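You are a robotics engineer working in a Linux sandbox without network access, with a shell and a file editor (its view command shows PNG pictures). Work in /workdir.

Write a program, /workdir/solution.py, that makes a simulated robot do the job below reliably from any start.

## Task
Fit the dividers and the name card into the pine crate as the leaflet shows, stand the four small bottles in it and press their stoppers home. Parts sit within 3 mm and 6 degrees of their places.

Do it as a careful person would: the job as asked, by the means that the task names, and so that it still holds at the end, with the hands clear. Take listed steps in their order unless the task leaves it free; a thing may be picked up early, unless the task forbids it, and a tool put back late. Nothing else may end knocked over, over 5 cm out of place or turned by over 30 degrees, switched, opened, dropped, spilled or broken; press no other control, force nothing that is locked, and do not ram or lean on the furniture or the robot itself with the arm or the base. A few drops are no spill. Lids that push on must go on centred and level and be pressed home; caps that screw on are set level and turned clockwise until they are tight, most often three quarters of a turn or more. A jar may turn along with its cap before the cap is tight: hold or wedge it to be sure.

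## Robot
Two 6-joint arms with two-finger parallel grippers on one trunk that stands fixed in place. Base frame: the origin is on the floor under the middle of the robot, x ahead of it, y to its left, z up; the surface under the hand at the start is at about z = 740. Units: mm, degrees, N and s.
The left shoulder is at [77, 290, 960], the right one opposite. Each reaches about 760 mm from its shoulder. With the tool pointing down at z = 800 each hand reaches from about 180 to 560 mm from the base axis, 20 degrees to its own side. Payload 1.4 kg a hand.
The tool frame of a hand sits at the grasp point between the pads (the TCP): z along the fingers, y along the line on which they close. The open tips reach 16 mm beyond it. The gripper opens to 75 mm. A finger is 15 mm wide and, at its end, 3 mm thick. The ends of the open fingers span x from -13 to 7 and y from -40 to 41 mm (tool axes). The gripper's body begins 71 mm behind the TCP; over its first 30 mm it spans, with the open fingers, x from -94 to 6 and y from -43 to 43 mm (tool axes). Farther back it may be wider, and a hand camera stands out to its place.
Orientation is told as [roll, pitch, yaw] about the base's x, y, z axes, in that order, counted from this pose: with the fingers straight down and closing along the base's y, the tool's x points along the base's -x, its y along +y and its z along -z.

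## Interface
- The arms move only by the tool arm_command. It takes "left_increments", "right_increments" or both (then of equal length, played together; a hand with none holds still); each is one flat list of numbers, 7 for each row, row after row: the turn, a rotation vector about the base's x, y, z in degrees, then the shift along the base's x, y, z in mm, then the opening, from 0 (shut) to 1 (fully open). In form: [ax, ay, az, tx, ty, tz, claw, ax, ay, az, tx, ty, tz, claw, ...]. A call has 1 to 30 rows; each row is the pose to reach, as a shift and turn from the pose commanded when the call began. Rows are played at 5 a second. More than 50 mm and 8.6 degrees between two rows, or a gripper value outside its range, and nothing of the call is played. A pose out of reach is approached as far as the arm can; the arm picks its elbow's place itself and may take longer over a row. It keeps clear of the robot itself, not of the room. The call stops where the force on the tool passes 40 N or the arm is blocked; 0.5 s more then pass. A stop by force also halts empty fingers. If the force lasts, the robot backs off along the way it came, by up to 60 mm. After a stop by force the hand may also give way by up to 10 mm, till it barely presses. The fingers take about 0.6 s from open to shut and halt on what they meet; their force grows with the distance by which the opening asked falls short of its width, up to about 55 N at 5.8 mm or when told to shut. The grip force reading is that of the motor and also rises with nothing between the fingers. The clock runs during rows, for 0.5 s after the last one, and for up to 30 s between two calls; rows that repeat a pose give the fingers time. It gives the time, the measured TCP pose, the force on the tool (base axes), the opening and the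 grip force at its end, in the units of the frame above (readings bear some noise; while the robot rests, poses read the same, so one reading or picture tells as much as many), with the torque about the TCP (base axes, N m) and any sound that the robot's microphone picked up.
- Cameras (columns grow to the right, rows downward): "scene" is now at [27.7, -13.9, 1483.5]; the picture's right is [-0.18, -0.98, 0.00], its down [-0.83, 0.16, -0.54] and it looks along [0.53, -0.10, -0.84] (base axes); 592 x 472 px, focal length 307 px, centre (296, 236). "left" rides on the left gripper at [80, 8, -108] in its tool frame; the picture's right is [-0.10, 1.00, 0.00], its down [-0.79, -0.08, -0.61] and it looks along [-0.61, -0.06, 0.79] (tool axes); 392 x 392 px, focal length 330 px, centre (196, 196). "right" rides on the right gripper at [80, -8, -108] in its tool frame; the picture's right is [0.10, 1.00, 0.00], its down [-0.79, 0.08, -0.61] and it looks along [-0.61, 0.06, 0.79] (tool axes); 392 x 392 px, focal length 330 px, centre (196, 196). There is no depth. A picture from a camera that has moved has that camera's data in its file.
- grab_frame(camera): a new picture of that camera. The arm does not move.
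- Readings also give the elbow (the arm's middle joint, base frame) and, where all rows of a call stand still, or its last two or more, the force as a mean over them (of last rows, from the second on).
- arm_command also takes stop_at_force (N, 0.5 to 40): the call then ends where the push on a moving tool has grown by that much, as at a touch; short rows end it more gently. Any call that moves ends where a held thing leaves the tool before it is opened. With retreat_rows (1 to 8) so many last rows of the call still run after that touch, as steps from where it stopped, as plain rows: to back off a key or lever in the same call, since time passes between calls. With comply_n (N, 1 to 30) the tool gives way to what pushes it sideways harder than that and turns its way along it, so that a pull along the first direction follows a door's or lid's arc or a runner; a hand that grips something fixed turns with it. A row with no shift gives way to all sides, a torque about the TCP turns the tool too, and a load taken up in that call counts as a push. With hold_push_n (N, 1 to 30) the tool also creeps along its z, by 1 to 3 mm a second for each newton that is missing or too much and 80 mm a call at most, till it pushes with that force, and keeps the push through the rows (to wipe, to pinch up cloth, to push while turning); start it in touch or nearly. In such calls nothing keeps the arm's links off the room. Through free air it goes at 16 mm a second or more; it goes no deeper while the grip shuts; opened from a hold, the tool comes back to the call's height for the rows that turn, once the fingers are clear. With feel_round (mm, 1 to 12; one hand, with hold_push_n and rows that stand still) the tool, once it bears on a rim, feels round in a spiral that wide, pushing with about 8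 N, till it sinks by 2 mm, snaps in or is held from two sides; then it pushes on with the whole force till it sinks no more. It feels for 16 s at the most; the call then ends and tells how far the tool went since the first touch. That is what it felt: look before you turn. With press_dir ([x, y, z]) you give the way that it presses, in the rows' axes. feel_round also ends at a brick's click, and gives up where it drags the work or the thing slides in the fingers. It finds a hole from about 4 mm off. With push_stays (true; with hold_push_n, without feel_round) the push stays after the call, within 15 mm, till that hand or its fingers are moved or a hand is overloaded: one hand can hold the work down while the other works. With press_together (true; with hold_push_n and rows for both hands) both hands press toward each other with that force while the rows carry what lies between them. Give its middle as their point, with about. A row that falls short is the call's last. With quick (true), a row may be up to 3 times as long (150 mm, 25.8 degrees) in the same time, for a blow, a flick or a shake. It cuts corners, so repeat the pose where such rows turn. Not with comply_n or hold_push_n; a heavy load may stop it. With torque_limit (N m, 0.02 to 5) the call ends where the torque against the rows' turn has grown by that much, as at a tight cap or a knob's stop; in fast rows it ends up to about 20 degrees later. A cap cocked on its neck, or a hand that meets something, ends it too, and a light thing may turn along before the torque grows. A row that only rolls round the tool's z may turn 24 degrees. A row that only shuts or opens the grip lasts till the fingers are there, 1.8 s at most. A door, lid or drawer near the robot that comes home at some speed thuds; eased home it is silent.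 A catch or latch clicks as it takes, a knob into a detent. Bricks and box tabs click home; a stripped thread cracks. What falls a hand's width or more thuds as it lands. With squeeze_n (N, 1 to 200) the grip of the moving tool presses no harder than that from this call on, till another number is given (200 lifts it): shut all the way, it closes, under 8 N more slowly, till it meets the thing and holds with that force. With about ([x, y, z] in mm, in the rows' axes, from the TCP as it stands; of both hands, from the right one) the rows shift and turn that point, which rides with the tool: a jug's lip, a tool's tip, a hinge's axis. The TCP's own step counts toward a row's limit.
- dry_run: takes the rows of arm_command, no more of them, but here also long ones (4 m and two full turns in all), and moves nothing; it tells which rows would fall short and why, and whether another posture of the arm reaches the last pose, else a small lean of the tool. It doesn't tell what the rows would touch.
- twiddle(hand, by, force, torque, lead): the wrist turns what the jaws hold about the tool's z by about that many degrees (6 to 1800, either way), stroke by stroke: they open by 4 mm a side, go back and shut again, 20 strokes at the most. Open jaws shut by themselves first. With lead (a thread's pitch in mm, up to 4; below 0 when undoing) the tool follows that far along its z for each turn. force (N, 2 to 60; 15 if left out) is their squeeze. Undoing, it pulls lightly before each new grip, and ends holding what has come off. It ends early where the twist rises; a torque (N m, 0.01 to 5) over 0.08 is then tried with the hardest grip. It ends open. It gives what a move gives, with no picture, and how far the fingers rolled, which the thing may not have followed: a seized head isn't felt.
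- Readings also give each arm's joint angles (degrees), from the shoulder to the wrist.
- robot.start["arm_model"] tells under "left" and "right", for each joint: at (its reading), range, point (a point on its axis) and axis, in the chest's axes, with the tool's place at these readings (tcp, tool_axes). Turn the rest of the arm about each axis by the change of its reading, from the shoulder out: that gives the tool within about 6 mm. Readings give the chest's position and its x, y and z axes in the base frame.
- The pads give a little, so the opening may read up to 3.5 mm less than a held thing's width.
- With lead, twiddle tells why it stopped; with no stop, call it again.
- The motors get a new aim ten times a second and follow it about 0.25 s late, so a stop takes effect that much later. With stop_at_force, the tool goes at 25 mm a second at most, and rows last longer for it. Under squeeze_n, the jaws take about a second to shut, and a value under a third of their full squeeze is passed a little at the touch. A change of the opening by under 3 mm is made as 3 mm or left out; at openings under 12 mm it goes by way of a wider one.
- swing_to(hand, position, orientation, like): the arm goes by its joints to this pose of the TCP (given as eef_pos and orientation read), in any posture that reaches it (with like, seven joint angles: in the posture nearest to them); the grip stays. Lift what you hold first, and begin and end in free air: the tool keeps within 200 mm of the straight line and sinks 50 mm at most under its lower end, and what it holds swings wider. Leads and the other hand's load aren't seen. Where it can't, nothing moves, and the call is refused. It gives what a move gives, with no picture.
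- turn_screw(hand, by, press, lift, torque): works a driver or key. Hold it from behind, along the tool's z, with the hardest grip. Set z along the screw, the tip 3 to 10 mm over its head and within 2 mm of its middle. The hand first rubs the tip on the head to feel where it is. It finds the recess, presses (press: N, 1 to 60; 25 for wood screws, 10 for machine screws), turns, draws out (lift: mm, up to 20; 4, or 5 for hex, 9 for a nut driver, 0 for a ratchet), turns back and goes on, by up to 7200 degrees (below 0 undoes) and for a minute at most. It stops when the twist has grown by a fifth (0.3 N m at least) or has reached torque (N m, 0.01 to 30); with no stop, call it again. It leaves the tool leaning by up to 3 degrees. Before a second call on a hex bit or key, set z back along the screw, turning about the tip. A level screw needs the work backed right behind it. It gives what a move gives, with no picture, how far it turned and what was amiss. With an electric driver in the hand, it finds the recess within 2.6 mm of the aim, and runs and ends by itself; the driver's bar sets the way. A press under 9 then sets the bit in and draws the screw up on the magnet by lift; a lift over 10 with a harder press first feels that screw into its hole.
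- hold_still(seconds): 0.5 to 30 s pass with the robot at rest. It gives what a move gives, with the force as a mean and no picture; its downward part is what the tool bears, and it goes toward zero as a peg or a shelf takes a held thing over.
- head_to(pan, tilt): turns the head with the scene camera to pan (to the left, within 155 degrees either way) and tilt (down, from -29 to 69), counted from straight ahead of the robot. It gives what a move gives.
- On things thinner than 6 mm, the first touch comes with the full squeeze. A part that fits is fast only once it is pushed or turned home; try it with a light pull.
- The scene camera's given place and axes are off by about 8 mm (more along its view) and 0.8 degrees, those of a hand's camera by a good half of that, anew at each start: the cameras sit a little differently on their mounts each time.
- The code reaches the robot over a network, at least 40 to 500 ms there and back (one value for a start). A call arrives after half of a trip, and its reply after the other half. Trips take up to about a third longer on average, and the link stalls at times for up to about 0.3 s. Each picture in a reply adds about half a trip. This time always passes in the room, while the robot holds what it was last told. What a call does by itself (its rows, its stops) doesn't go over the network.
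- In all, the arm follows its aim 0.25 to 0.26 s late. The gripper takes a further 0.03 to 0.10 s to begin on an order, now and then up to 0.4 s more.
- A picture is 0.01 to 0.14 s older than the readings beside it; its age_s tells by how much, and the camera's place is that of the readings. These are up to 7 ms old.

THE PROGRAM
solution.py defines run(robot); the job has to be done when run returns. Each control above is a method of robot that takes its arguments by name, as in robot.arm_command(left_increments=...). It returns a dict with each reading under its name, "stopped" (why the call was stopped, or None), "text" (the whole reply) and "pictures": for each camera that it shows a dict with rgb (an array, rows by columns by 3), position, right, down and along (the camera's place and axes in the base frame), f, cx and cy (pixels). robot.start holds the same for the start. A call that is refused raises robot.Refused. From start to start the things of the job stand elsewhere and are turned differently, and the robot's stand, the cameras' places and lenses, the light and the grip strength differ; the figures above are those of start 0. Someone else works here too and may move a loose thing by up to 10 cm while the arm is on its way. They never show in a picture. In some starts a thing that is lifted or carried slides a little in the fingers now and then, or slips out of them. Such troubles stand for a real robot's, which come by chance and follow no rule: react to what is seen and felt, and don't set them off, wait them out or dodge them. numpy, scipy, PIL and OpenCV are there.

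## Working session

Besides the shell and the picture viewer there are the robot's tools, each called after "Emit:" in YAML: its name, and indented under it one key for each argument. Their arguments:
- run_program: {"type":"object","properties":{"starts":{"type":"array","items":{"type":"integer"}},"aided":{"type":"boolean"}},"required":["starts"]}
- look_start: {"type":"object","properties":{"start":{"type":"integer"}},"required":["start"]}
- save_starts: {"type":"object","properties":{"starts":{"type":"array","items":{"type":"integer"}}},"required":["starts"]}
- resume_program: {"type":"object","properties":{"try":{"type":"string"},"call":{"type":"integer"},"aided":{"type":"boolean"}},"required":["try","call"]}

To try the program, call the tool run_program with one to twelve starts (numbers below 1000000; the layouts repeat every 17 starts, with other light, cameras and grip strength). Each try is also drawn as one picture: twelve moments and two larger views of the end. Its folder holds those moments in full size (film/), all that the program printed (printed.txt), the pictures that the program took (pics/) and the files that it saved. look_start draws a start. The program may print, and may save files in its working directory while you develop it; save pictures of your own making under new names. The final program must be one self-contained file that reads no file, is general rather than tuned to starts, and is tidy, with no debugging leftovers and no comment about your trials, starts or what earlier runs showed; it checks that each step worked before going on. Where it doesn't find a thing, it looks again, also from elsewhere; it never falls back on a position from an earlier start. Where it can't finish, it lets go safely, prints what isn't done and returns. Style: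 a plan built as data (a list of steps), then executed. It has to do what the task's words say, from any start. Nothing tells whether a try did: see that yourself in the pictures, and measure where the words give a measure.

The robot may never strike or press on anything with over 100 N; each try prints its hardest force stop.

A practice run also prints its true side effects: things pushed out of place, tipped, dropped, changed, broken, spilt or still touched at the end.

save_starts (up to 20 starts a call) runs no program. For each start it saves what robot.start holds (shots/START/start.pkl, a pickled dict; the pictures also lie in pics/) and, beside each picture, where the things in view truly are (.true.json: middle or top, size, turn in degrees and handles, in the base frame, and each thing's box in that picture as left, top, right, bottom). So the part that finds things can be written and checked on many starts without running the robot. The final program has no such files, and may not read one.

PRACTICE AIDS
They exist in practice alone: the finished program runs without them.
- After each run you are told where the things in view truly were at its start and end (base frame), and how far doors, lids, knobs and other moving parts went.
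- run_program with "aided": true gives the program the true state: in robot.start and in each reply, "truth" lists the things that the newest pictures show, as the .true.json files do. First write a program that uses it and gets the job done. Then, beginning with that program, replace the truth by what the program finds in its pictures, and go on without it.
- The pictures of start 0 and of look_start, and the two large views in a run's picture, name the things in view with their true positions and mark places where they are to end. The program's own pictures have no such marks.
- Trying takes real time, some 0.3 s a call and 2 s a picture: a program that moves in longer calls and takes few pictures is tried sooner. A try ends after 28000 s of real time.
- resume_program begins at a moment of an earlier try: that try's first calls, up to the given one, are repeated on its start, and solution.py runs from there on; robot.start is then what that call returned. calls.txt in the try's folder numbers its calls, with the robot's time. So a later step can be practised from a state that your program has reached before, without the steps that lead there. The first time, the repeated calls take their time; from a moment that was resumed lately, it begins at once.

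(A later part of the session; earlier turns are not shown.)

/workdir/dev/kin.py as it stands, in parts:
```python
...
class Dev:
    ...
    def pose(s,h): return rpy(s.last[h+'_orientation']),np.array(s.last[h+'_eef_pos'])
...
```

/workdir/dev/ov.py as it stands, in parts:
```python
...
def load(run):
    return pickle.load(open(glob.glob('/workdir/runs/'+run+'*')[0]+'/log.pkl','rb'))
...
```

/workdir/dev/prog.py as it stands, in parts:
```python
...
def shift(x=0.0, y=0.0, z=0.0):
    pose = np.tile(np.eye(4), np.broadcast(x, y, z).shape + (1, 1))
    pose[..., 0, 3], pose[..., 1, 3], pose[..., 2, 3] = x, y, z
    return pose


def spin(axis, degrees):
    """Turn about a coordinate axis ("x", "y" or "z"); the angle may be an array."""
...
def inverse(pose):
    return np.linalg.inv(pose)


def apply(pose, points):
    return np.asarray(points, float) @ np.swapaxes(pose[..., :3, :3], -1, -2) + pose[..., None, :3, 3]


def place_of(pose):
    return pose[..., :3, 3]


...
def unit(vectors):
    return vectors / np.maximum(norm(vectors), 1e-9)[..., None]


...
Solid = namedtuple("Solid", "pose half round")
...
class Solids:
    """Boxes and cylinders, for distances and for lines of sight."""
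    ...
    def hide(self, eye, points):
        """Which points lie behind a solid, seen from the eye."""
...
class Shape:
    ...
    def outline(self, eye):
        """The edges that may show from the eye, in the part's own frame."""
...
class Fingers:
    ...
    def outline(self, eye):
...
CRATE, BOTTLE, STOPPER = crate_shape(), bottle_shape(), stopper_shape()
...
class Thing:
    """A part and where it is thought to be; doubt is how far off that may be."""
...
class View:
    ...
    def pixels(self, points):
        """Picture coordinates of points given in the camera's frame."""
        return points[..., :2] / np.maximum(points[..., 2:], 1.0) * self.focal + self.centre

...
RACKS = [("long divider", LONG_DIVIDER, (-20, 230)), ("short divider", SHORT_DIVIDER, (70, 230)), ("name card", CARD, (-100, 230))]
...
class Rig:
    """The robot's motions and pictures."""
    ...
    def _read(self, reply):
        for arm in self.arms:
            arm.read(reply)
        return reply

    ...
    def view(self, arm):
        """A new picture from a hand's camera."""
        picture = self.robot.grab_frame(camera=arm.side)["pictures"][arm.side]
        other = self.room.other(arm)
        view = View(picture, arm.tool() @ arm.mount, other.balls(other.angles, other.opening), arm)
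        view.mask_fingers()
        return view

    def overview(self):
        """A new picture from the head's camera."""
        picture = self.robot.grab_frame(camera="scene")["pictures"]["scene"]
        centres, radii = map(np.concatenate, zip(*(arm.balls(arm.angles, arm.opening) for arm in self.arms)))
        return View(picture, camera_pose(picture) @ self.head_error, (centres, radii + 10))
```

```bash
cd /workdir; cat src/c_arm.py src/d_vision.py
```

```text
# -------------------------------------------------------------------------------- arms

LINKS = [(shift(), "z"), (shift(20), "y"), (shift(z=264), "y"), (shift(245, 0, 60), "y"), (shift(74), "z"), (shift(), "x")]
FLANGE = shift(166.3, 0, -44) @ spin("y", 90)
LIMITS = np.array([[-120, -80, -70, -87, -85, -116], [120, 115, 83, 87, 85, 116]], float)
LEVERS = np.array([8.0, 8.0, 6.0, 4.0, 3.0, 2.0])  # mm that the hand sweeps per degree of each joint
STIFFNESS = np.radians([80.0, 80.0, 80.0, 10.0, 10.0, 10.0])  # N m per degree
FINGERS_DOWN = spin("y", 180)
WIDEST = 75.0
ARM_BALLS = {1: [(0, 0, z, 52) for z in (90, 180, 264)],
             2: [(x, 0, 58, 46) for x in (30, 85, 140, 195, 245)],
             3: [(37, 0, 0, 38), (74, 0, 0, 38), (74, 0, 35, 36), (74, 0, 62, 36)]}
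FOREARM, HAND = 3, 12  # where their balls begin in the list of an arm's balls


def joint_frames(base, angles):
    """The frames of the six joints and of the tool; angles may hold many postures."""
    frames = [base]
    for k, (link, axis) in enumerate(LINKS):
        frames.append(frames[-1] @ link @ spin(axis, angles[..., k]))
    return frames[1:] + [frames[-1] @ FLANGE]


def joint_angles(base, tool):
    """The elbow-up posture for a tool pose; NaN where it is out of reach."""
    wrist = inverse(base) @ tool @ inverse(FLANGE)
    pan = np.degrees(np.arctan2(wrist[..., 1, 3], wrist[..., 0, 3]))
    wrist = spin("z", -pan) @ wrist
    pitch = np.arctan2(-wrist[..., 2, 0], wrist[..., 0, 0])
    swing = np.arcsin(np.clip(wrist[..., 1, 0], -1, 1))
    roll = np.arctan2(-wrist[..., 1, 2], wrist[..., 1, 1])
    out, up = wrist[..., 0, 3] - 20 - 74 * np.cos(pitch), wrist[..., 2, 3] + 74 * np.sin(pitch)
    upper, fore = 264.0, np.hypot(245, 60)
    with np.errstate(invalid="ignore"):
        bend = np.arccos((out ** 2 + up ** 2 - upper ** 2 - fore ** 2) / (2 * upper * fore))
    shoulder = np.arctan2(out, up) - np.arctan2(fore * np.sin(bend), upper + fore * np.cos(bend))
    elbow = bend - np.arctan2(245, 60)
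    return np.degrees(np.stack([np.radians(pan), shoulder, elbow, pitch - shoulder - elbow, swing, roll], -1))


def weight_torques(frames, loads):
    """Torques (N m) that weights put on the joints. A load is (frame, point, newtons)."""
    torques = np.zeros(frames[0].shape[:-2] + (6,))
    for index, point, weight in loads:
        centre = apply(frames[index], [point])[..., 0, :]
        for k, (_, name) in enumerate(LINKS[:index + 1]):
            arm, axis = centre - place_of(frames[k]), frames[k][..., :3, "xyz".index(name)]
            torques[..., k] += weight * (arm[..., 0] * axis[..., 1] - arm[..., 1] * axis[..., 0]) / 1000
    return torques


def hand_balls(opening, camera_side):
    """Balls that cover the gripper and its camera, in the tool frame."""
    balls = [(x, y, -84, 21) for x in (-76, -44, -12) for y in (-28, 0, 28)]
    balls += [(-44, 0, -115, 35), (-44, 0, -145, 35), (88, 8 * camera_side, -116, 27)]
    balls += [(x, 4 * camera_side, -128, 16) for x in (0, 28, 56)]
    for z, back, thickness, count in ((13.2, -7, 3, 3), (6, -14, 4.5, 3), (-3, -22, 6, 3), (-14, -32, 9, 3),
                                      (-26, -43, 14, 3), (-40, -57, 20, 3), (-55, -80, 28, 4)):
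        radius = max(thickness / 2 + 1, 3)
        balls += [(x, side * (opening + thickness) / 2, z, radius)
                  for x in np.linspace(back + radius, 7 - radius, count) for side in (1, -1)]
    return np.array(balls, float)


class Arm:
    """One arm: its readings, and a model of how the true hand differs from them."""

    OWN_WEIGHT = [(1, (0, 0, 132), 13.0), (2, (122, 0, 30), 10.0), (3, (60, 0, 0), 8.0), (5, (70, 0, -8), 7.5)]
    # joint offsets, sag per N m, error of the base, error of the tool
    USUAL = np.r_[np.zeros(6), 0, 0.04, 0.03, 0.3, 0.1, 0, 0, -0.7, 0, 0, 0, 0, 0, 0, 0, 0, 0, -1.5]
    SPREAD = np.r_[0.6, 1.5, 1.5, 2.2, 2.0, 2.5, 1e-3, 0.05, 0.12, 0.4, 0.3, 1e-3,
                   0.6, 0.7, 1.0, 14, 10, 10, 0.2, 0.2, 0.2, 1, 1, 2]

    def __init__(self, side, start):
        self.side, self.sign = side, 1 if side == "left" else -1
        self.base = shift(60, 300 * self.sign, 960)
        self.read(start)
        self.aim = self.reading
        self.claw = min(1.0, self.opening / WIDEST)
        self.mount = inverse(self.reading) @ camera_pose(start["pictures"][side])
        self.errors = self.USUAL.copy()
        self.doubt = 22.0
        self.sightings = []
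        self.trim = np.zeros(6)
        self.held = self.grip = None

    def read(self, reply):
        roll, pitch, yaw = reply[self.side + "_orientation"]
        self.reading = shift(*reply[self.side + "_eef_pos"]) @ spin("z", yaw) @ spin("y", pitch) @ spin("x", roll) @ FINGERS_DOWN
        self.angles = joint_angles(self.base, self.reading)
        self.opening = reply[self.side + "_gripper_width"]
        self.force = np.array(reply[self.side + "_wrist_force"])

    def _play(self, angles, errors):
        return errors[:6] + errors[6:12] * weight_torques(joint_frames(self.base, angles), self.OWN_WEIGHT)

    def frames(self, angles, errors=None):
        """The true frames of the joints and the tool at these joint readings."""
        errors = self.errors if errors is None else errors
        frames = joint_frames(self.base @ motion(errors[12:18]), angles + self._play(angles, errors))
        return frames[:6] + [frames[6] @ motion(errors[18:])]

    def tool(self, angles=None):
        return self.frames(self.angles if angles is None else angles)[6]

    def solve(self, tool):
        """The joint readings at which the tool truly has this pose."""
        true = joint_angles(self.base @ motion(self.errors[12:18]), tool @ inverse(motion(self.errors[18:])))
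        return true - self._play(true - self._play(true, self.errors), self.errors)

    def balls(self, angles, opening):
        """Centres and radii of balls that cover the arm; those of the hand come last."""
        frames = self.frames(angles)
        groups = [(frames[k], np.array(balls, float)) for k, balls in ARM_BALLS.items()]
        groups.append((frames[6], hand_balls(opening, self.sign)))
        return (np.concatenate([apply(frame, balls[:, :3]) for frame, balls in groups], -2),
                np.concatenate([balls[:, 3] for _, balls in groups]))

    def calibrate(self):
        """Fit the error model to the camera poses that were measured on the crate."""
        angles, cameras, weights = map(np.array, zip(*self.sightings))

        def misfit(scaled):
            tools = self.frames(angles, self.USUAL + scaled * self.SPREAD)[6]
            off = difference(cameras @ inverse(self.mount), tools)
            return np.r_[np.einsum("nij,nj->ni", weights, off).ravel(), scaled]

        scaled = least_squares(misfit, (self.errors - self.USUAL) / self.SPREAD, loss="soft_l1", f_scale=2.5, ftol=1e-4).x
        self.errors = self.USUAL + scaled * self.SPREAD
        self.doubt = max(2.0, 14.0 - 3 * len(angles))


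def joint_room(angles):
    """Degrees left to the nearest joint limit; below zero where the posture is out of reach."""
    return np.nan_to_num(np.minimum(angles - LIMITS[0], LIMITS[1] - angles).min(-1), nan=-90.0)


def sweep(a, b):
    return norm((a - b) * LEVERS)


# ------------------------------------------------------------------------------ vision

def camera_pose(picture):
    pose = shift(*picture["position"])
    pose[:3, :3] = Rotation.from_matrix(np.c_[picture["right"], picture["down"], picture["along"]]).as_matrix()
    return pose


class View:
    """A picture, its camera's pose, and what of the robot stands in its way."""

    def __init__(self, picture, pose, balls=None, arm=None):
        self.rgb = picture["rgb"].astype(np.float32) + 12
        self.focal, self.centre = picture["f"], np.array([picture["cx"], picture["cy"]])
        self.pose, self.arm = pose, arm
        self.balls = balls or (np.zeros((0, 3)), np.zeros(0))
        self.free = np.pad(np.ones(np.subtract(self.rgb.shape[:2], 8), np.uint8), 4)
        if arm:
            self.angles, self.opening = arm.angles, arm.opening

    def mask_fingers(self):
        to_camera = inverse(self.arm.mount)
        for corners in Fingers(self.opening).sides:
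            outline = self.pixels(apply(to_camera, np.r_[corners, [corners[-1] * (1, 1.2, 1.3)]])).astype(np.int32)
            cv2.fillPoly(self.free, [outline], 0)
            cv2.polylines(self.free, [outline], True, 0, 7)
        self.free[int(self.pixels(apply(to_camera, [(7, 0, -56)]))[0, 1]):] = 0

    def pixels(self, points):
        """Picture coordinates of points given in the camera's frame."""
        return points[..., :2] / np.maximum(points[..., 2:], 1.0) * self.focal + self.centre

    def project(self, points):
        return self.pixels(apply(inverse(self.pose), points.reshape(-1, 3))).reshape(points.shape[:-1] + (2,))

    def lookup(self, image, pixels):
        column, row = (np.clip(np.nan_to_num(pixels[..., k]), 0, image.shape[1 - k] - 1).astype(int) for k in (0, 1))
        return image[row, column]

    def shows(self, points, solids, camera=None):
        """Which of these points are in the picture and not hidden."""
        camera = self.pose if camera is None else camera
        seen = self.lookup(self.free, self.pixels(apply(inverse(camera), points))) > 0
        seen[seen] = in_sight(place_of(camera), points[seen], solids, self.balls)
        return seen

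    def edges(self, pixels, normals, tones, reach):
        """Offsets and strengths of the edges that cross each normal within reach."""
        steps = np.arange(-reach - 3, reach + 3.01, 0.5)
        sideways = np.arange(-2, 3)[:, None] * (normals[:, None, None, ::-1] * (-1, 1))
        grid = (pixels[:, None, None] + steps[:, None, None] * normals[:, None, None] + sideways - 0.5).astype(np.float32)
        colours = cv2.remap(self.rgb, grid.reshape(len(pixels), -1, 2), None, cv2.INTER_LINEAR,
                            borderMode=cv2.BORDER_REPLICATE).reshape(len(pixels), len(steps), 5, 3).mean(2)
        slope = 2 * gaussian_filter1d(colours, 1.6, axis=1, order=1)
        level = gaussian_filter1d(colours, 4.0, axis=1)
        toned = -dot(slope / level, TONES[tones][:, None])
        size = norm(slope) / colours.mean((1, 2))[:, None]
        size = np.where((tones == ANY)[:, None], size, toned if reach > 4 else size * (toned > -0.3 * size))
        before, here, after = size[:, :-2], size[:, 1:-1], size[:, 2:]
        peak = (here > before) & (here >= after) & (here > 0.035) & (abs(steps[1:-1]) <= reach)
        offsets = steps[1:-1] + 0.25 * (before - after) / np.minimum(before - 2 * here + after, -1e-9)
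        strengths = np.where(peak, here, 0)
        return offsets, np.where(strengths > 0.35 * strengths.max(1, keepdims=True), strengths, 0)


def in_sight(eye, points, solids, balls):
    centres, radii = balls
    ray = unit(points - eye)
    along = np.clip(ray @ (centres - eye).T, 0, norm(points - eye)[:, None])
    behind_robot = (norm(eye + along[..., None] * ray[:, None] - centres) < radii).any(1)
    return ~behind_robot & ~solids.hide(eye, points)


Term = namedtuple("Term", "view shape poses screens")  # poses(x) gives the camera's and the shape's pose
Fit = namedtuple("Fit", "x covariance support count")


class Match:
    """The edges of one picture that lie near one shape's outline."""

    def __init__(self, term, x, reach):
        self.term = view, shape, poses, screens = term
        camera, pose = poses(x)
        to_camera = inverse(camera) @ pose
        eye = place_of(inverse(to_camera))
        outline = shape.outline(eye)
        self.reach = float(np.clip(reach * view.focal / np.median(norm(outline.points - eye)), 2, 45))
        solids = Solids(screens + [Solid(pose @ s.pose, s.half, s.round) for s in shape.solids])
        keep = view.shows(apply(pose, outline.points + 0.3 * unit(outline.outward)), solids, camera)
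        if self.reach > 6 and (outline.tone[keep] != ANY).sum() > 15:
            keep &= outline.tone != ANY
        self.points = outline.points[keep]
        self.pixels, ahead, outside = (view.pixels(apply(to_camera, self.points + 0.2 * unit(step)))
                                       for step in (0 * self.points, outline.along[keep], outline.outward[keep]))
        normals = unit(ahead - self.pixels)[:, ::-1] * (-1, 1)
        self.normals = normals * np.where(dot(normals, outside - self.pixels) < 0, -1, 1)[:, None]
        if keep.any():
            self.offsets, self.strengths = view.edges(self.pixels, self.normals, outline.tone[keep], self.reach)
        else:
            self.offsets = self.strengths = np.zeros((0, 1))

    def position(self, x):
        camera, pose = self.term.poses(x)
        return dot(self.term.view.pixels(apply(inverse(camera) @ pose, self.points)) - self.pixels, self.normals)

    def misfit(self, position, scale):
        """Distance to the best edge for each sample, and whether it has one."""
        gaps = self.offsets - position[:, None]
        best = np.argmax(self.strengths / (1 + (gaps / scale) ** 2), 1)[:, None]
        return np.take_along_axis(gaps, best, 1)[:, 0], np.take_along_axis(self.strengths, best, 1)[:, 0] > 0


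def fit(terms, spread, reach, start=None):
    """Find the parameters (zero, give or take spread) that lay the outlines on the pictures' edges.

    The search begins reach mm wide and narrows. Support is, for each term, the share of the
    visible outline that ends on an edge.
    """
    prior = np.diag(1 / np.square(np.asarray(spread, float)))
    x = np.zeros(len(prior)) if start is None else np.array(start, float)
    reaches = [reach * 0.55 ** k for k in range(12) if reach * 0.55 ** k > 1.5] + [1.2, 0.8]
    for reach in reaches:
        matches = [Match(term, x, reach) for term in terms]
        origin, bases = x, [m.position(x) for m in matches]
        slopes = [np.array([m.position(x + step) - base for step in 0.01 * np.eye(len(x))]).T / 0.01
                  for m, base in zip(matches, bases)]
        for share in (0.6, 0.4, 0.28, 0.22, 0.22):
            information, pull, hits = prior.copy(), -prior @ x, []
            for m, base, slope in zip(matches, bases, slopes):
                scale = share * m.reach
                gap, found = m.misfit(base + slope @ (x - origin), scale)
                weight = found / (1 + (gap / scale) ** 2) ** 2 / (3 * scale ** 2)
                information += slope.T @ (slope * weight[:, None])
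                pull += slope.T @ (weight * gap)
                hits.append(found & (abs(gap) < 1.0))
            x = x + np.linalg.solve(information, pull)
    return Fit(x, np.linalg.inv(information), [h.sum() / max(len(h), 1) for h in hits], [int(h.sum()) for h in hits])
```

```bash
cd /workdir; cat src/e_room.py src/f_rig.py dev/harness.py dev/x_data.py dev/mock0.py build.py
```

```text
# -------------------------------------------------------------------- room and routing

RACKS = [("long divider", LONG_DIVIDER, (-20, 230)), ("short divider", SHORT_DIVIDER, (70, 230)), ("name card", CARD, (-100, 230))]
STOPPER_BLOCK = box(-112, -12, -392, -292, 0, 16)
TRUNK = box(-250, 120, -150, 150, 300, 1600)


class Room:
    """What stands where, and how the arms get round it."""

    def __init__(self, arms):
        self.arms = arms
        self.board = shift(480, 80, BOARD_Z)
        self.things = []
        self.random = np.random.default_rng(0)

    def other(self, arm):
        return next(a for a in self.arms if a is not arm)

    def fixtures(self):
        """The table, the board with its racks and block, the leaflet behind it, and the trunk."""
        on_board = [BOARD_SOLID, STOPPER_BLOCK, box(215, 600, -300, 170, -20, 270), box(330, 600, -1500, 1500, -20, 1000),
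                    box(-215, 600, -1500, 1500, -200, TABLE_Z - BOARD_Z)]
        for _, shape, (x, y) in RACKS:
            half = shape.solids[0].half + 4
            on_board.append(box(x - half[0], x + half[0], y - half[1], y + half[1], 0, 14))
        return [Solid(self.board @ s.pose, s.half, s.round) for s in on_board] + [TRUNK]

    def solids(self, without=(), grown=False):
        """The solids of all things that stand on their own."""
        held = [arm.held for arm in self.arms]
        return [s for thing in self.things if thing not in without and thing not in held
                for s in thing.solids(grown=thing.doubt * grown)]

    def ground(self, point):
        """Height of the surface under a point."""
        x, y, _ = apply(inverse(self.board), [point])[0]
        return BOARD_Z if abs(x) < BOARD_SOLID.half[0] and abs(y) < BOARD_SOLID.half[1] else TABLE_Z

    def clearance(self, arm, angles, opening=None, without=(), load=None, alone=False):
        """For each posture, how far the arm and its load (shape, pose in the tool frame) keep from everything."""
        angles = np.atleast_2d(angles)
        result = np.full(len(angles), -100.0)
        possible = np.flatnonzero(joint_room(angles) >= 0)
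        solids = Solids(self.fixtures() + self.solids(without, grown=True))
        other = self.other(arm)
        other_centres, other_radii = other.balls(other.angles, other.opening)
        for chunk in np.array_split(possible, len(possible) // 64 + 1) if len(possible) else []:
            centres, radii = arm.balls(angles[chunk], arm.opening if opening is None else opening)
            if load:
                shape, grip = load
                centres = np.concatenate([centres, apply(arm.tool(angles[chunk]) @ grip, shape.balls[:, :3])], 1)
                radii = np.r_[radii, shape.balls[:, 3]]
            gaps = (solids.distance(centres[:, FOREARM:]) - radii[FOREARM:]).min(1)
            own = norm(centres[:, HAND:, None] - centres[:, None, :FOREARM + 4]) - radii[HAND:, None] - radii[:FOREARM + 4]
            gaps[own.min((1, 2)) < 8] = -50
            if not alone:
                big = other_radii > 10
                apart = norm(centres[:, :, None] - other_centres[big]) - radii[:, None] - other_radii[big]
                gaps = np.minimum(gaps, apart.min((1, 2)) - 30)
            result[chunk] = gaps
        return result

    def route(self, arm, goal, without=(), start=None, alone=False):
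        """Postures that lead the arm, with what it holds, to the goal; None if there is no way."""
        start = arm.angles if start is None else start
        load = arm.held and (arm.held.shape, arm.grip)
        ends = np.clip(np.array([start, goal]), *LIMITS)
        end_gaps = self.clearance(arm, ends, None, without, load, alone)
        upright = bool(load) and arm.held.shape is BOTTLE
        leans = [lean_of(tool @ arm.grip) for tool in arm.tool(ends)] if upright else [180]

        def allowed(angles, margin):
            needed = np.minimum(margin, (end_gaps - 1 + 0.15 * sweep(angles[:, None], ends)).min(1))
            good = self.clearance(arm, angles, None, without, load, alone) >= needed
            if upright:
                good &= (arm.tool(angles) @ arm.grip)[:, 2, 2] >= np.cos(np.radians(max(leans) + 12)) - (max(leans) > 80)
            return good

        for margin, count in ((45, 120), (25, 300), (12, 600), (6, 900)):
            stops = self._stops(arm, ends, count, upright)
            nodes = np.r_[ends, stops[allowed(stops, margin + arm.doubt)]]
            path = shortest_path(nodes, lambda angles: allowed(angles, margin + arm.doubt).all())
            if path is not None:
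                return path
        return None

    def _stops(self, arm, ends, count, upright):
        """Random postures through which a route may lead."""
        random, tools = self.random, arm.tool(ends)
        share = random.uniform(-0.2, 1.2, count).clip(0, 1)
        middle = ends[0] + share[:, None] * (ends[1] - ends[0])
        nearest = tools[(share > 0.5).astype(int)]
        places = place_of(arm.tool(middle)) + (random.normal(0, 1, (count, 3)) + 0.8 * UP) * random.uniform(10, 130, (count, 1))
        poses = spin("z", middle[:, 0] - ends[(share > 0.5).astype(int), 0] + random.normal(0, 20, count)) @ nearest
        poses = poses @ spin("y", random.normal(0, 4 if upright else 20, count))
        poses[:, :3, 3] = places
        backs = [tool @ shift(z=-d) for tool in tools for d in (30, 70, 120)]
        ups = [shift(z=d) @ tool for tool in tools for d in (30, 70, 120, 200)]
        stops = arm.solve(np.r_[poses, backs, ups])
        if not upright:
            stops = np.r_[stops, middle[::3] + random.normal(0, 16, middle[::3].shape)]
        return stops[joint_room(stops) > 1]

    def viewpoints(self, arm, target, distances, without=(), count=1500, alone=False):
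        """Free postures from which the arm's camera has a clear view of the target's points."""
        random, middle = self.random, target.mean(0)
        bearing = np.degrees(np.arctan2(*(middle - place_of(arm.base))[1::-1]))
        tools = (spin("z", bearing + random.uniform(-100, 100, count)) @ spin("y", random.uniform(-50, 30, count))
                 @ spin("x", random.normal(0, 12, count)) @ FINGERS_DOWN)
        ray = unit(np.c_[random.uniform(-0.1, 0.1, count), random.uniform(-0.3, -0.1, count), np.ones(count)])
        aimed = apply(arm.mount, ray * random.uniform(*distances, (count, 1)))
        tools[:, :3, 3] = middle - np.einsum("nij,nj->ni", tools[:, :3, :3], aimed)
        angles = arm.solve(tools)
        angles = angles[joint_room(angles) > 4][:300]
        angles = angles[self.clearance(arm, angles, WIDEST, alone=alone) > 22 + arm.doubt]
        other = self.other(arm)
        balls = (np.zeros((0, 3)), np.zeros(0)) if alone else other.balls(other.angles, other.opening)
        solids = Solids(self.solids(without))
        eyes = place_of(arm.tool(angles) @ arm.mount)
        return angles, np.array([in_sight(eye, target, solids, balls).mean() for eye in eyes])


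def along_path(a, b, pitch):
    count = int(sweep(a, b) / pitch) + 1
    return a + (b - a) * (np.arange(1, count + 1) / count)[:, None]


def shortest_path(nodes, allowed):
    """The shortest way from node 0 to node 1; legs are checked only when a way would use them."""
    lengths = sweep(nodes[:, None], nodes) + 60
    checked = np.zeros(lengths.shape, bool)
    for _ in range(150):
        previous = dijkstra(lengths, indices=0, return_predecessors=True)[1]
        if previous[1] < 0:
            return None
        way = [1]
        while way[0] != 0:
            way.insert(0, previous[way[0]])
        for a, b in zip(way, way[1:]):
            if not checked[a, b]:
                checked[a, b] = checked[b, a] = True
                samples = along_path(nodes[a], nodes[b], 14)
                if not (allowed(samples[2::5] if len(samples) > 5 else samples) and allowed(samples)):
                    lengths[a, b] = lengths[b, a] = 0
                    break
        else:
            return nodes[way]
    return None


# ---------------------------------------------------------------------- moving, looking

SHAKE = np.array([1, -1, 1, 1, 1, 1.0])  # joint pattern of the dither that frees the joints from their friction
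FADING = np.array([1.1, -0.95, 0.8, -0.65, 0.55, -0.45, 0.35, -0.25, 0.15, 0, 0])
PARKED = np.array([55.0, 0, -10, 80, 0, 0])
BOTTLE_WEIGHT, BOTTLE_BALANCE = 2.5, (0, 0, 75)


class Rig:
    """The robot's motions and pictures."""

    def __init__(self, robot):
        self.robot = robot
        self.arms = [Arm(side, robot.start) for side in ("left", "right")]
        self.room = Room(self.arms)
        self.head_error = np.eye(4)

    def _read(self, reply):
        for arm in self.arms:
            arm.read(reply)
        return reply

    def play(self, arm, angles, claw=None, **options):
        """Command the arm through these postures, one a row; gives why it was stopped, if it was."""
        arm.claw = arm.claw if claw is None else claw
        poses = joint_frames(arm.base, np.atleast_2d(angles))[6]
        rows, last = [], arm.aim
        for pose in poses:
            step = difference(pose, last)
            rows += list(between(last, pose, int(max(norm(step[:3]) / 8, norm(step[3:]) / 45)) + 1))
            last = pose
        for first in range(0, len(rows), 30):
            chunk = np.array(rows[first:first + 30])
            increments = np.c_[difference(chunk, arm.aim), np.full(len(chunk), arm.claw)]
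            reply = self._read(self.robot.arm_command(**{arm.side + "_increments": increments.ravel().tolist()}, **options))
            if reply["stopped"]:
                arm.aim = arm.reading
                return reply["stopped"]
            arm.aim = chunk[-1]
        return None

    def lead(self, arm, angles, bearing=1.0):
        """The command at which the arm comes to rest at these angles, given the weight it bears."""
        if arm.held and arm.held.shape is BOTTLE:
            load = [(6, apply(arm.grip, [BOTTLE_BALANCE])[0], BOTTLE_WEIGHT)]
            angles = angles - np.asarray(bearing)[..., None] * weight_torques(joint_frames(arm.base, angles), load) / STIFFNESS
        return angles + arm.trim

    def follow(self, arm, path, pitch=34.0):
        rows = []
        for a, b in zip(path, path[1:]):
            rows += [*along_path(a, b, pitch), b]
        stopped = self.play(arm, self.lead(arm, np.array(rows + [path[-1]])))
        if stopped:
            raise Trouble(f"the {arm.side} arm was stopped on its way: {stopped}")

    def travel(self, arm, goal, without=()):
        path = self.room.route(arm, goal, without)
        if path is None:
            raise Trouble(f"no free way for the {arm.side} arm")
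        self.follow(arm, path)

    def park(self, arm):
        goal = PARKED * (arm.sign, 1, 1, 1, 1, 1)
        if sweep(arm.angles, goal) > 40:
            self.travel(arm, goal)

    def settle(self, arm, goal, within=0.8, strength=1.0, tries=4):
        """Bring the joints to the goal with a fading dither, and trim away what is left."""
        for _ in range(tries):
            fading = FADING[abs(FADING) <= 1.1 * strength]
            self.play(arm, self.lead(arm, goal + np.outer(fading, SHAKE)))
            off = difference(arm.tool(goal), arm.tool())
            if norm(off[3:]) < within and norm(off[:3]) < 0.4 * within:
                return
            arm.trim = np.clip(arm.trim + 0.8 * (goal - arm.angles), -3, 3)

    def view(self, arm):
        """A new picture from a hand's camera."""
        picture = self.robot.grab_frame(camera=arm.side)["pictures"][arm.side]
        other = self.room.other(arm)
        view = View(picture, arm.tool() @ arm.mount, other.balls(other.angles, other.opening), arm)
        view.mask_fingers()
        return view

    def overview(self):
        """A new picture from the head's camera."""
        picture = self.robot.grab_frame(camera="scene")["pictures"]["scene"]
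        centres, radii = map(np.concatenate, zip(*(arm.balls(arm.angles, arm.opening) for arm in self.arms)))
        return View(picture, camera_pose(picture) @ self.head_error, (centres, radii + 10))
# ---- development harness
import pickle as _pickle, time as _time, traceback as _tb
np.set_printoptions(precision=2,suppress=True,linewidth=200)
class Tap:
    def __init__(s,robot):
        s.robot=robot;s.start=robot.start;s.Refused=robot.Refused;s.log=[('start',{},robot.start)];s.truth=robot.start.get('truth');s.t=0
    def __getattr__(s,name):
        def call(**k):
            o=getattr(s.robot,name)(**k);s.log.append((name,k,o))
            if o.get('truth'): s.truth=o['truth']
            s.t=o.get('time_s',s.t)
            if o.get('stopped'): say('STOPPED',o['stopped'])
            return o
        return call
TAP=None
def say(*a):
    with open('say.txt','a') as f: print(f'[{len(TAP.log)-1} {TAP.t:.0f}s]' if TAP else '',*a,file=f)
def harness(body):
    def run(robot):
        global TAP
        TAP=Tap(robot);t=_time.time()
        try: body(TAP)
        except Exception: print(_tb.format_exc()[-900:]);say(_tb.format_exc())
        finally: _pickle.dump(TAP.log,open('log.pkl','wb'))
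        print('calls',len(TAP.log),'sim',TAP.t,'real %.0f cpu %.0f'%(_time.time()-t,_time.process_time()))
    return run
def truth_things(room,truth):
    B=None
    for t in truth:
        if t['name']=='long divider': B=np.array(t['centre'][:2])+[20,-230]
    for t in truth:
        if t['name']=='green work board': B=np.array(t['centre'][:2])
    room.board=shift(*B,749);room.things=[Thing('crate',CRATE,room.board.copy())]
    for n,s,xy in RACKS: room.things.append(Thing(n,s,room.board@shift(*xy)))
    for t in truth:
        c=t.get('centre')
        if 'wine bottle' in t['name']:
            room.things.append(Thing('bottle',BOTTLE,shift(*c)@spin('x',90*(t['tilt']>45))@shift(z=-95),3))
        if 'stopper' in t['name']: room.things.append(Thing('stopper',STOPPER,shift(*c)@spin('x',t['tilt'])@shift(z=-15.5),3))
def body(robot):
    rig=Rig(robot);room=rig.room;L,R=rig.arms
    for a in rig.arms:
        up=np.r_[a.angles[0],PARKED[1:]];rig.follow(a,[a.angles,up,PARKED*(a.sign,1,1,1,1,1)]);rig.view(a)
    rig._read(robot.head_to(pan=-2,tilt=58))
    rig.overview();truth_things(room,robot.truth);crate=room.things[0]
    pts=apply(crate.pose,[(x,y,70) for x in (-60,0,60) for y in (-70,0,70)])
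    for a in rig.arms:
        done=[]
        for k in range(4):
            t=_time.time()
            Q,vis=room.viewpoints(a,pts,(230,340),[crate])
            if (vis>.7).sum()<10: Q,vis=room.viewpoints(a,pts,(320,450),[crate],4000)
            if not len(Q): continue
            Q=Q[vis>=min(.75,vis.max()-.1)]
            q=Q[np.argmax(norm(Q[:,None]-np.array(done)).clip(0,70).min(1)-.02*sweep(Q,a.angles))] if done else Q[np.argmin(sweep(Q,a.angles))]
            done.append(q);t1=_time.time();path=room.route(a,q);say('view',len(Q),q,None if path is None else len(path),'%.1f %.1f'%(t1-t,_time.time()-t1))
            if path is None: continue
            rig.follow(a,path);rig.view(a)
        a.doubt=12
        mine=[t for t in room.things[4:] if (t.pose[1,3]>0)==(a is L)]
        if a is L: mine+=room.things[1:2]
        mine.sort(key=lambda t:(-lean_of(t.pose)//20,room.random.random()))
        for t in mine[:3]:
            p=apply(t.pose,[(0,0,z) for z in ((100,140,185) if t.shape is BOTTLE else (15,30))])
            Q,vis=room.viewpoints(a,p,(190,280),[t])
            if not len(Q): say('no view',t.name);continue
            Q=Q[vis>=vis.max()];q=Q[np.argmin(sweep(Q,a.angles))];path=room.route(a,q)
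            if path is None: say('no path');continue
            rig.follow(a,path);rig.view(a)
        rig.park(a)
    rig.overview()
run=harness(body)
# kinematic mock without pictures, to catch plain errors
import sys,pickle,json,glob;sys.path.insert(0,'/workdir')
import solution as S
from solution import *
class Mock:
    Refused=RuntimeError
    def __init__(s,i):
        s.start=pickle.load(open(f'/workdir/shots/{i}/start.pkl','rb'));s.state=dict(s.start)
        T={}
        for f in glob.glob(f'/workdir/shots/{i}/pics/*.true.json'):
            d=json.load(open(f));d=d if isinstance(d,list) else d.get('things',d)
            for t in d: T[t['name'],tuple(t['centre'])]=t
        s.truth=list(T.values());s.pose={h:Arm(h,s.start).reading for h in ('left','right')}
    def arm_command(s,**k):
        for h in s.pose:
            if h+'_increments' in k:
                r=np.reshape(k[h+'_increments'],(-1,7));assert len(r)<=30
                s.pose[h]=P=moved(s.pose[h],r[-1,:6]);s.state['time_s']+=.5+.2*len(r)
                s.state[h+'_eef_pos']=P[:3,3];s.state[h+'_orientation']=Rotation.from_matrix((P@inverse(FINGERS_DOWN))[:3,:3]).as_euler('xyz',degrees=True)
        return dict(s.state)
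    def head_to(s,**k): return dict(s.state)
    def grab_frame(s,camera): return dict(pictures=s.start['pictures'],truth=s.truth)
if __name__=='__main__':
    import os;os.makedirs('/tmp/m',exist_ok=True);os.chdir('/tmp/m')
    for i in map(int,sys.argv[1:]):
        open('say.txt','w');S.run(Mock(i));print(open('say.txt').read())
import glob,sys
src=''.join(open(f).read() for f in sorted(glob.glob('/workdir/src/*.py')))
open('/workdir/dev/prog.py','w').write(src)
if len(sys.argv)>1:
    extra=''.join('\n\n'+open(f'/workdir/dev/{n}.py').read() for n in sys.argv[1:] if n!='final')
    open('/workdir/solution.py','w').write(src+extra)
print(len(src.splitlines()),'lines')
```

```bash
cd /workdir; cat dev/ov.py dev/crop.py; ls runs runs/007_start17 shots/0 shots/0/pics; python3 - <<'E'
import pickle
L=pickle.load(open('runs/007_start19/log.pkl','rb'))
for i,(n,k,o) in enumerate(L):
    print(i,n,k.get('camera',''),o.get('time_s'))
for t in L[-1][2]['truth']: print(t)
E
```

```text
import pickle,sys,glob,cv2
from kin import *
def load(run):
    return pickle.load(open(glob.glob('/workdir/runs/'+run+'*')[0]+'/log.pkl','rb'))
def pics(log):
    out=[];last=None
    for i,(n,k,o) in enumerate(log):
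        if 'left_eef_pos' in o: last=o
        for c,p in o.get('pictures',{}).items():
            out.append(dict(i=i,cam=c,rgb=p['rgb'],R=np.c_[p['right'],p['down'],p['along']],p=np.array(p['position']),f=p['f'],c=np.array([p['cx'],p['cy']]),read=last,truth=o.get('truth')))
    return out
def proj(P,X):
    Y=(np.asarray(X,float)-P['p'])@P['R']
    return Y[...,:2]/Y[...,2:]*P['f']+P['c']
def box(x0,x1,y0,y1,z0,z1):
    E=[]
    for a in (x0,x1):
        for b in (y0,y1): E.append(([a,b,z0],[a,b,z1]))
        for c in (z0,z1): E.append(([a,y0,c],[a,y1,c]))
    for b in (y0,y1):
        for c in (z0,z1): E.append(([x0,b,c],[x1,b,c]))
    return E
def draw(P,E,sc=3,col=(255,0,255)):
    im=cv2.resize(P['rgb'],None,fx=sc,fy=sc,interpolation=cv2.INTER_CUBIC)
    for a,b in E:
        u=proj(P,[a,b])*sc-0.5
        cv2.line(im,tuple((u[0]*16).astype(int)),tuple((u[1]*16).astype(int)),col,1,cv2.LINE_AA,4)
    return im
def show(ims,cols,name='s'):
    h=max(i.shape[0] for i in ims);w=max(i.shape[1] for i in ims)
    W=np.zeros((h*((len(ims)+cols-1)//cols),w*cols,3),np.uint8)
    for k,i in enumerate(ims): W[(k//cols)*h:(k//cols)*h+i.shape[0],(k%cols)*w:(k%cols)*w+i.shape[1]]=i
    cv2.imwrite(f'/workdir/v/{name}.png',W[...,::-1])
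import sys,glob,cv2,numpy as np
# crop.py sc cols  run:idx_cam:x0,y0,x1,y1 ...
sc=float(sys.argv[1]);cols=int(sys.argv[2]);ims=[]
for a in sys.argv[3:]:
    run,name,*b=a.split(':')
    f=glob.glob('/workdir/runs/'+run+'*')[0]
    f=glob.glob(f+'/pics/'+name+'*.png')[0]
    im=cv2.imread(f)
    if b:
        x0,y0,x1,y1=map(int,b[0].split(','));im=im[y0:y1,x0:x1]
    ims.append(cv2.resize(im,None,fx=sc,fy=sc,interpolation=cv2.INTER_CUBIC))
h=max(i.shape[0] for i in ims);w=max(i.shape[1] for i in ims)
W=np.zeros((h*((len(ims)+cols-1)//cols),w*cols,3),np.uint8)
for k,i in enumerate(ims): W[(k//cols)*h:(k//cols)*h+i.shape[0],(k%cols)*w:(k%cols)*w+i.shape[1]]=i
cv2.imwrite('/workdir/v/s.png',W)
runs:
002_start1
003_start7
004_start7
005_start0
005_start12
005_start7
005_start9
006_start7
007_start17
007_start18
007_start19
007_start20
007_start21
007_start22
007_start23
007_start24
007_start25
008_start26
008_start27
008_start28
008_start29
008_start30
008_start31
008_start32
008_start33

runs/007_start17:
calls.txt
film
film.png
log.pkl
pics
printed.txt
say.txt
solution.py

shots/0:
pics
start.pkl

shots/0/pics:
000_left.json
000_left.png
000_left.true.json
000_right.json
000_right.png
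000_right.true.json
000_scene.json
000_scene.png
000_scene.true.json
0 start  0.0
1 arm_command  6.5
2 arm_command  7.3
3 grab_frame left None
4 arm_command  11.2
5 grab_frame right None
6 head_to  12.4
7 grab_frame scene None
8 arm_command  19.2
9 grab_frame left None
10 arm_command  22.2
11 grab_frame left None
12 arm_command  25.5
13 grab_frame left None
14 arm_command  29.3
15 grab_frame left None
16 arm_command  33.3
17 grab_frame left None
18 arm_command  38.7
19 grab_frame left None
20 arm_command  44.6
21 arm_command  52.6
22 arm_command  54.0
23 grab_frame right None
24 arm_command  58.1
25 grab_frame right None
26 arm_command  62.0
27 grab_frame right None
28 arm_command  66.7
29 grab_frame right None
30 arm_command  74.2
31 arm_command  75.3
32 grab_frame right None
33 arm_command  78.9
34 grab_frame right None
35 arm_command  82.6
36 grab_frame right None
37 arm_command  87.6
38 grab_frame scene None
{'name': 'long divider', 'centre': [515.0, 370.0, 786.0], 'size': [132.0, 5.0, 74.0], 'yaw': -90.0, 'tilt': 0, 'foot_top_z': [749.0, 823.0]}
{'name': 'short divider', 'centre': [605.0, 370.0, 786.0], 'size': [114.0, 5.0, 74.0], 'yaw': -90.0, 'tilt': 0, 'foot_top_z': [749.0, 823.0]}
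{'name': 'name card', 'centre': [435.0, 370.0, 775.0], 'size': [64.0, 3.0, 52.0], 'yaw': -90.0, 'tilt': 0, 'foot_top_z': [749.0, 801.0]}
{'name': 'small rhubarb wine bottle', 'centre': [508.0, -92.0, 844.0], 'size': [51.0, 51.0, 190.0], 'yaw': 90.0, 'tilt': 0, 'foot_top_z': [749.0, 939.0]}
{'name': 'small rhubarb wine bottle', 'centre': [391.0, -381.0, 765.0], 'size': [51.0, 51.0, 190.0], 'yaw': 178.0, 'tilt': 90, 'foot_top_z': [736.0, 794.0]}
{'name': 'small rhubarb wine bottle', 'centre': [579.0, -184.0, 844.0], 'size': [51.0, 51.0, 190.0], 'yaw': -111.0, 'tilt': 0, 'foot_top_z': [749.0, 939.0]}
{'name': 'small rhubarb wine bottle', 'centre': [600.0, -100.0, 844.0], 'size': [51.0, 51.0, 190.0], 'yaw': -77.0, 'tilt': 0, 'foot_top_z': [749.0, 939.0]}
{'name': 'cork stopper', 'centre': [662.0, 16.0, 764.0], 'size': [29.0, 29.0, 31.0], 'yaw': -36.0, 'tilt': 0, 'foot_top_z': [749.0, 780.0]}
{'name': 'cork stopper', 'centre': [482.0, -294.0, 755.0], 'size': [29.0, 29.0, 31.0], 'yaw': -111.0, 'tilt': 0, 'foot_top_z': [740.0, 771.0]}
{'name': 'cork stopper', 'centre': [591.0, -24.0, 764.0], 'size': [29.0, 29.0, 31.0], 'yaw': -87.0, 'tilt': 0, 'foot_top_z': [749.0, 780.0]}
{'name': 'cork stopper', 'centre': [533.0, -301.0, 755.0], 'size': [29.0, 29.0, 31.0], 'yaw': -102.0, 'tilt': 0, 'foot_top_z': [740.0, 771.0]}
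```

View /workdir/start0/pics/000_scene.png

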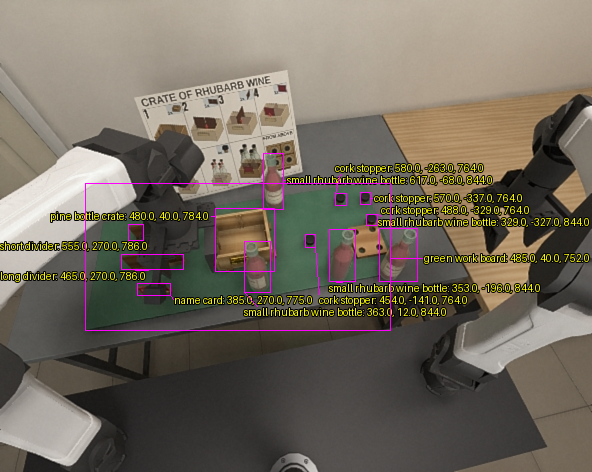

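```bash
cd /workdir; cat > dev/off.py <<'E'
# offline access to logged runs
import sys,pickle,glob,time
sys.path.insert(0,'/workdir/dev')
from prog import *
import prog
np.set_printoptions(precision=2,suppress=True,linewidth=200)
def log_of(name):
    if isinstance(name,int): name=f'00[78]_start{name}'
    return pickle.load(open(glob.glob(f'/workdir/runs/{name}/log.pkl')[0],'rb'))
class Still:
    """a robot that only hands out logged pictures"""
    Refused=RuntimeError
    def __init__(s,log): s.start=log[0][2];s.cur=None
    def grab_frame(s,camera): return s.cur
def replay(name):
    """gives rig, and list of (index, camera, view)"""
    log=log_of(name);rob=Still(log);rig=Rig(rob);views=[];truth={}
    for i,(n,k,o) in enumerate(log):
        if 'left_eef_pos' in o: rig._read(o)
        for t in o.get('truth') or []:
            if 'centre' in t: truth[t['name'],tuple(t['centre'])]=t
        if n=='grab_frame':
            rob.cur=o;c=k['camera']
            v=rig.overview() if c=='scene' else rig.view(rig.arms[c=='right'])
            v.index=i;v.cam=c;v.raw=o['pictures'][c];views.append(v)
    return rig,views,list(truth.values())
def truth_things(truth):
    for t in truth:
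        if t['name']=='long divider': B=np.array(t['centre'][:2])+[20,-230]
    board=shift(*B,749);things=[Thing('crate',CRATE,board.copy())]
    for n,s,xy in RACKS: things.append(Thing(n,s,board@shift(*xy)))
    for t in truth:
        c=t.get('centre')
        if 'wine bottle' in t['name']: things.append(Thing('bottle',BOTTLE,shift(*c)@spin('x',90*(t['tilt']>45))@shift(z=-95),3))
        if 'stopper' in t['name']: things.append(Thing('stopper',STOPPER,shift(*c)@spin('x',t['tilt'])@shift(z=-15.5),3))
    return board,things
def image(v,sc=2):
    return cv2.resize(np.clip(v.rgb-12,0,255).astype(np.uint8),None,fx=sc,fy=sc,interpolation=cv2.INTER_CUBIC)
def mark(im,v,shape,pose,camera=None,col=(0,255,255),screens=None):
    camera=v.pose if camera is None else camera;sc=im.shape[0]/v.rgb.shape[0]
    T=inverse(camera)@pose;o=shape.outline(place_of(inverse(T)))
    P=o.points
    S=Solids((screens or [])+[Solid(pose@s.pose,s.half,s.round) for s in shape.solids])
    keep=~S.hide(place_of(camera),apply(pose,P+.3*unit(o.outward)))
    for u in v.pixels(apply(T,P[keep]))*sc:
        if abs(u).max()<1e4: cv2.circle(im,(int(u[0]*8-4),int(u[1]*8-4)),5,col,-1,cv2.LINE_AA,3)
    return im
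def around(im,v,point,half,camera=None):
    camera=v.pose if camera is None else camera;sc=im.shape[0]/v.rgb.shape[0]
    u=v.pixels(apply(inverse(camera),[point]))[0]*sc
    return cv2.getRectSubPix(im,(2*half,2*half),(float(round(u[0]))+.5,float(round(u[1]))+.5))
def show(ims,cols,name='s'):
    h=max(i.shape[0] for i in ims);w=max(i.shape[1] for i in ims)
    W=np.zeros((h*((len(ims)+cols-1)//cols),w*cols,3),np.uint8)
    for k,i in enumerate(ims): W[(k//cols)*h:(k//cols)*h+i.shape[0],(k%cols)*w:(k%cols)*w+i.shape[1]]=i
    cv2.imwrite(f'/workdir/v/{name}.png',W[...,::-1])
def label(im,text):
    im=np.ascontiguousarray(im);cv2.putText(im,str(text),(3,14),0,.5,(255,255,0),1,cv2.LINE_AA);return im
E
python3 build.py; cd dev; python3 - <<'E'
from off import *
rig,V,T=replay(19)
board,things=truth_things(T)
ims=[]
for v in V:
    if v.cam=='scene': continue
    im=image(v,1)
    for t in things: mark(im,v,t.shape,t.pose)
    ims.append(label(im,f'{v.index} {v.cam}'))
show(ims,5)
E
```

```text
828 lines
```

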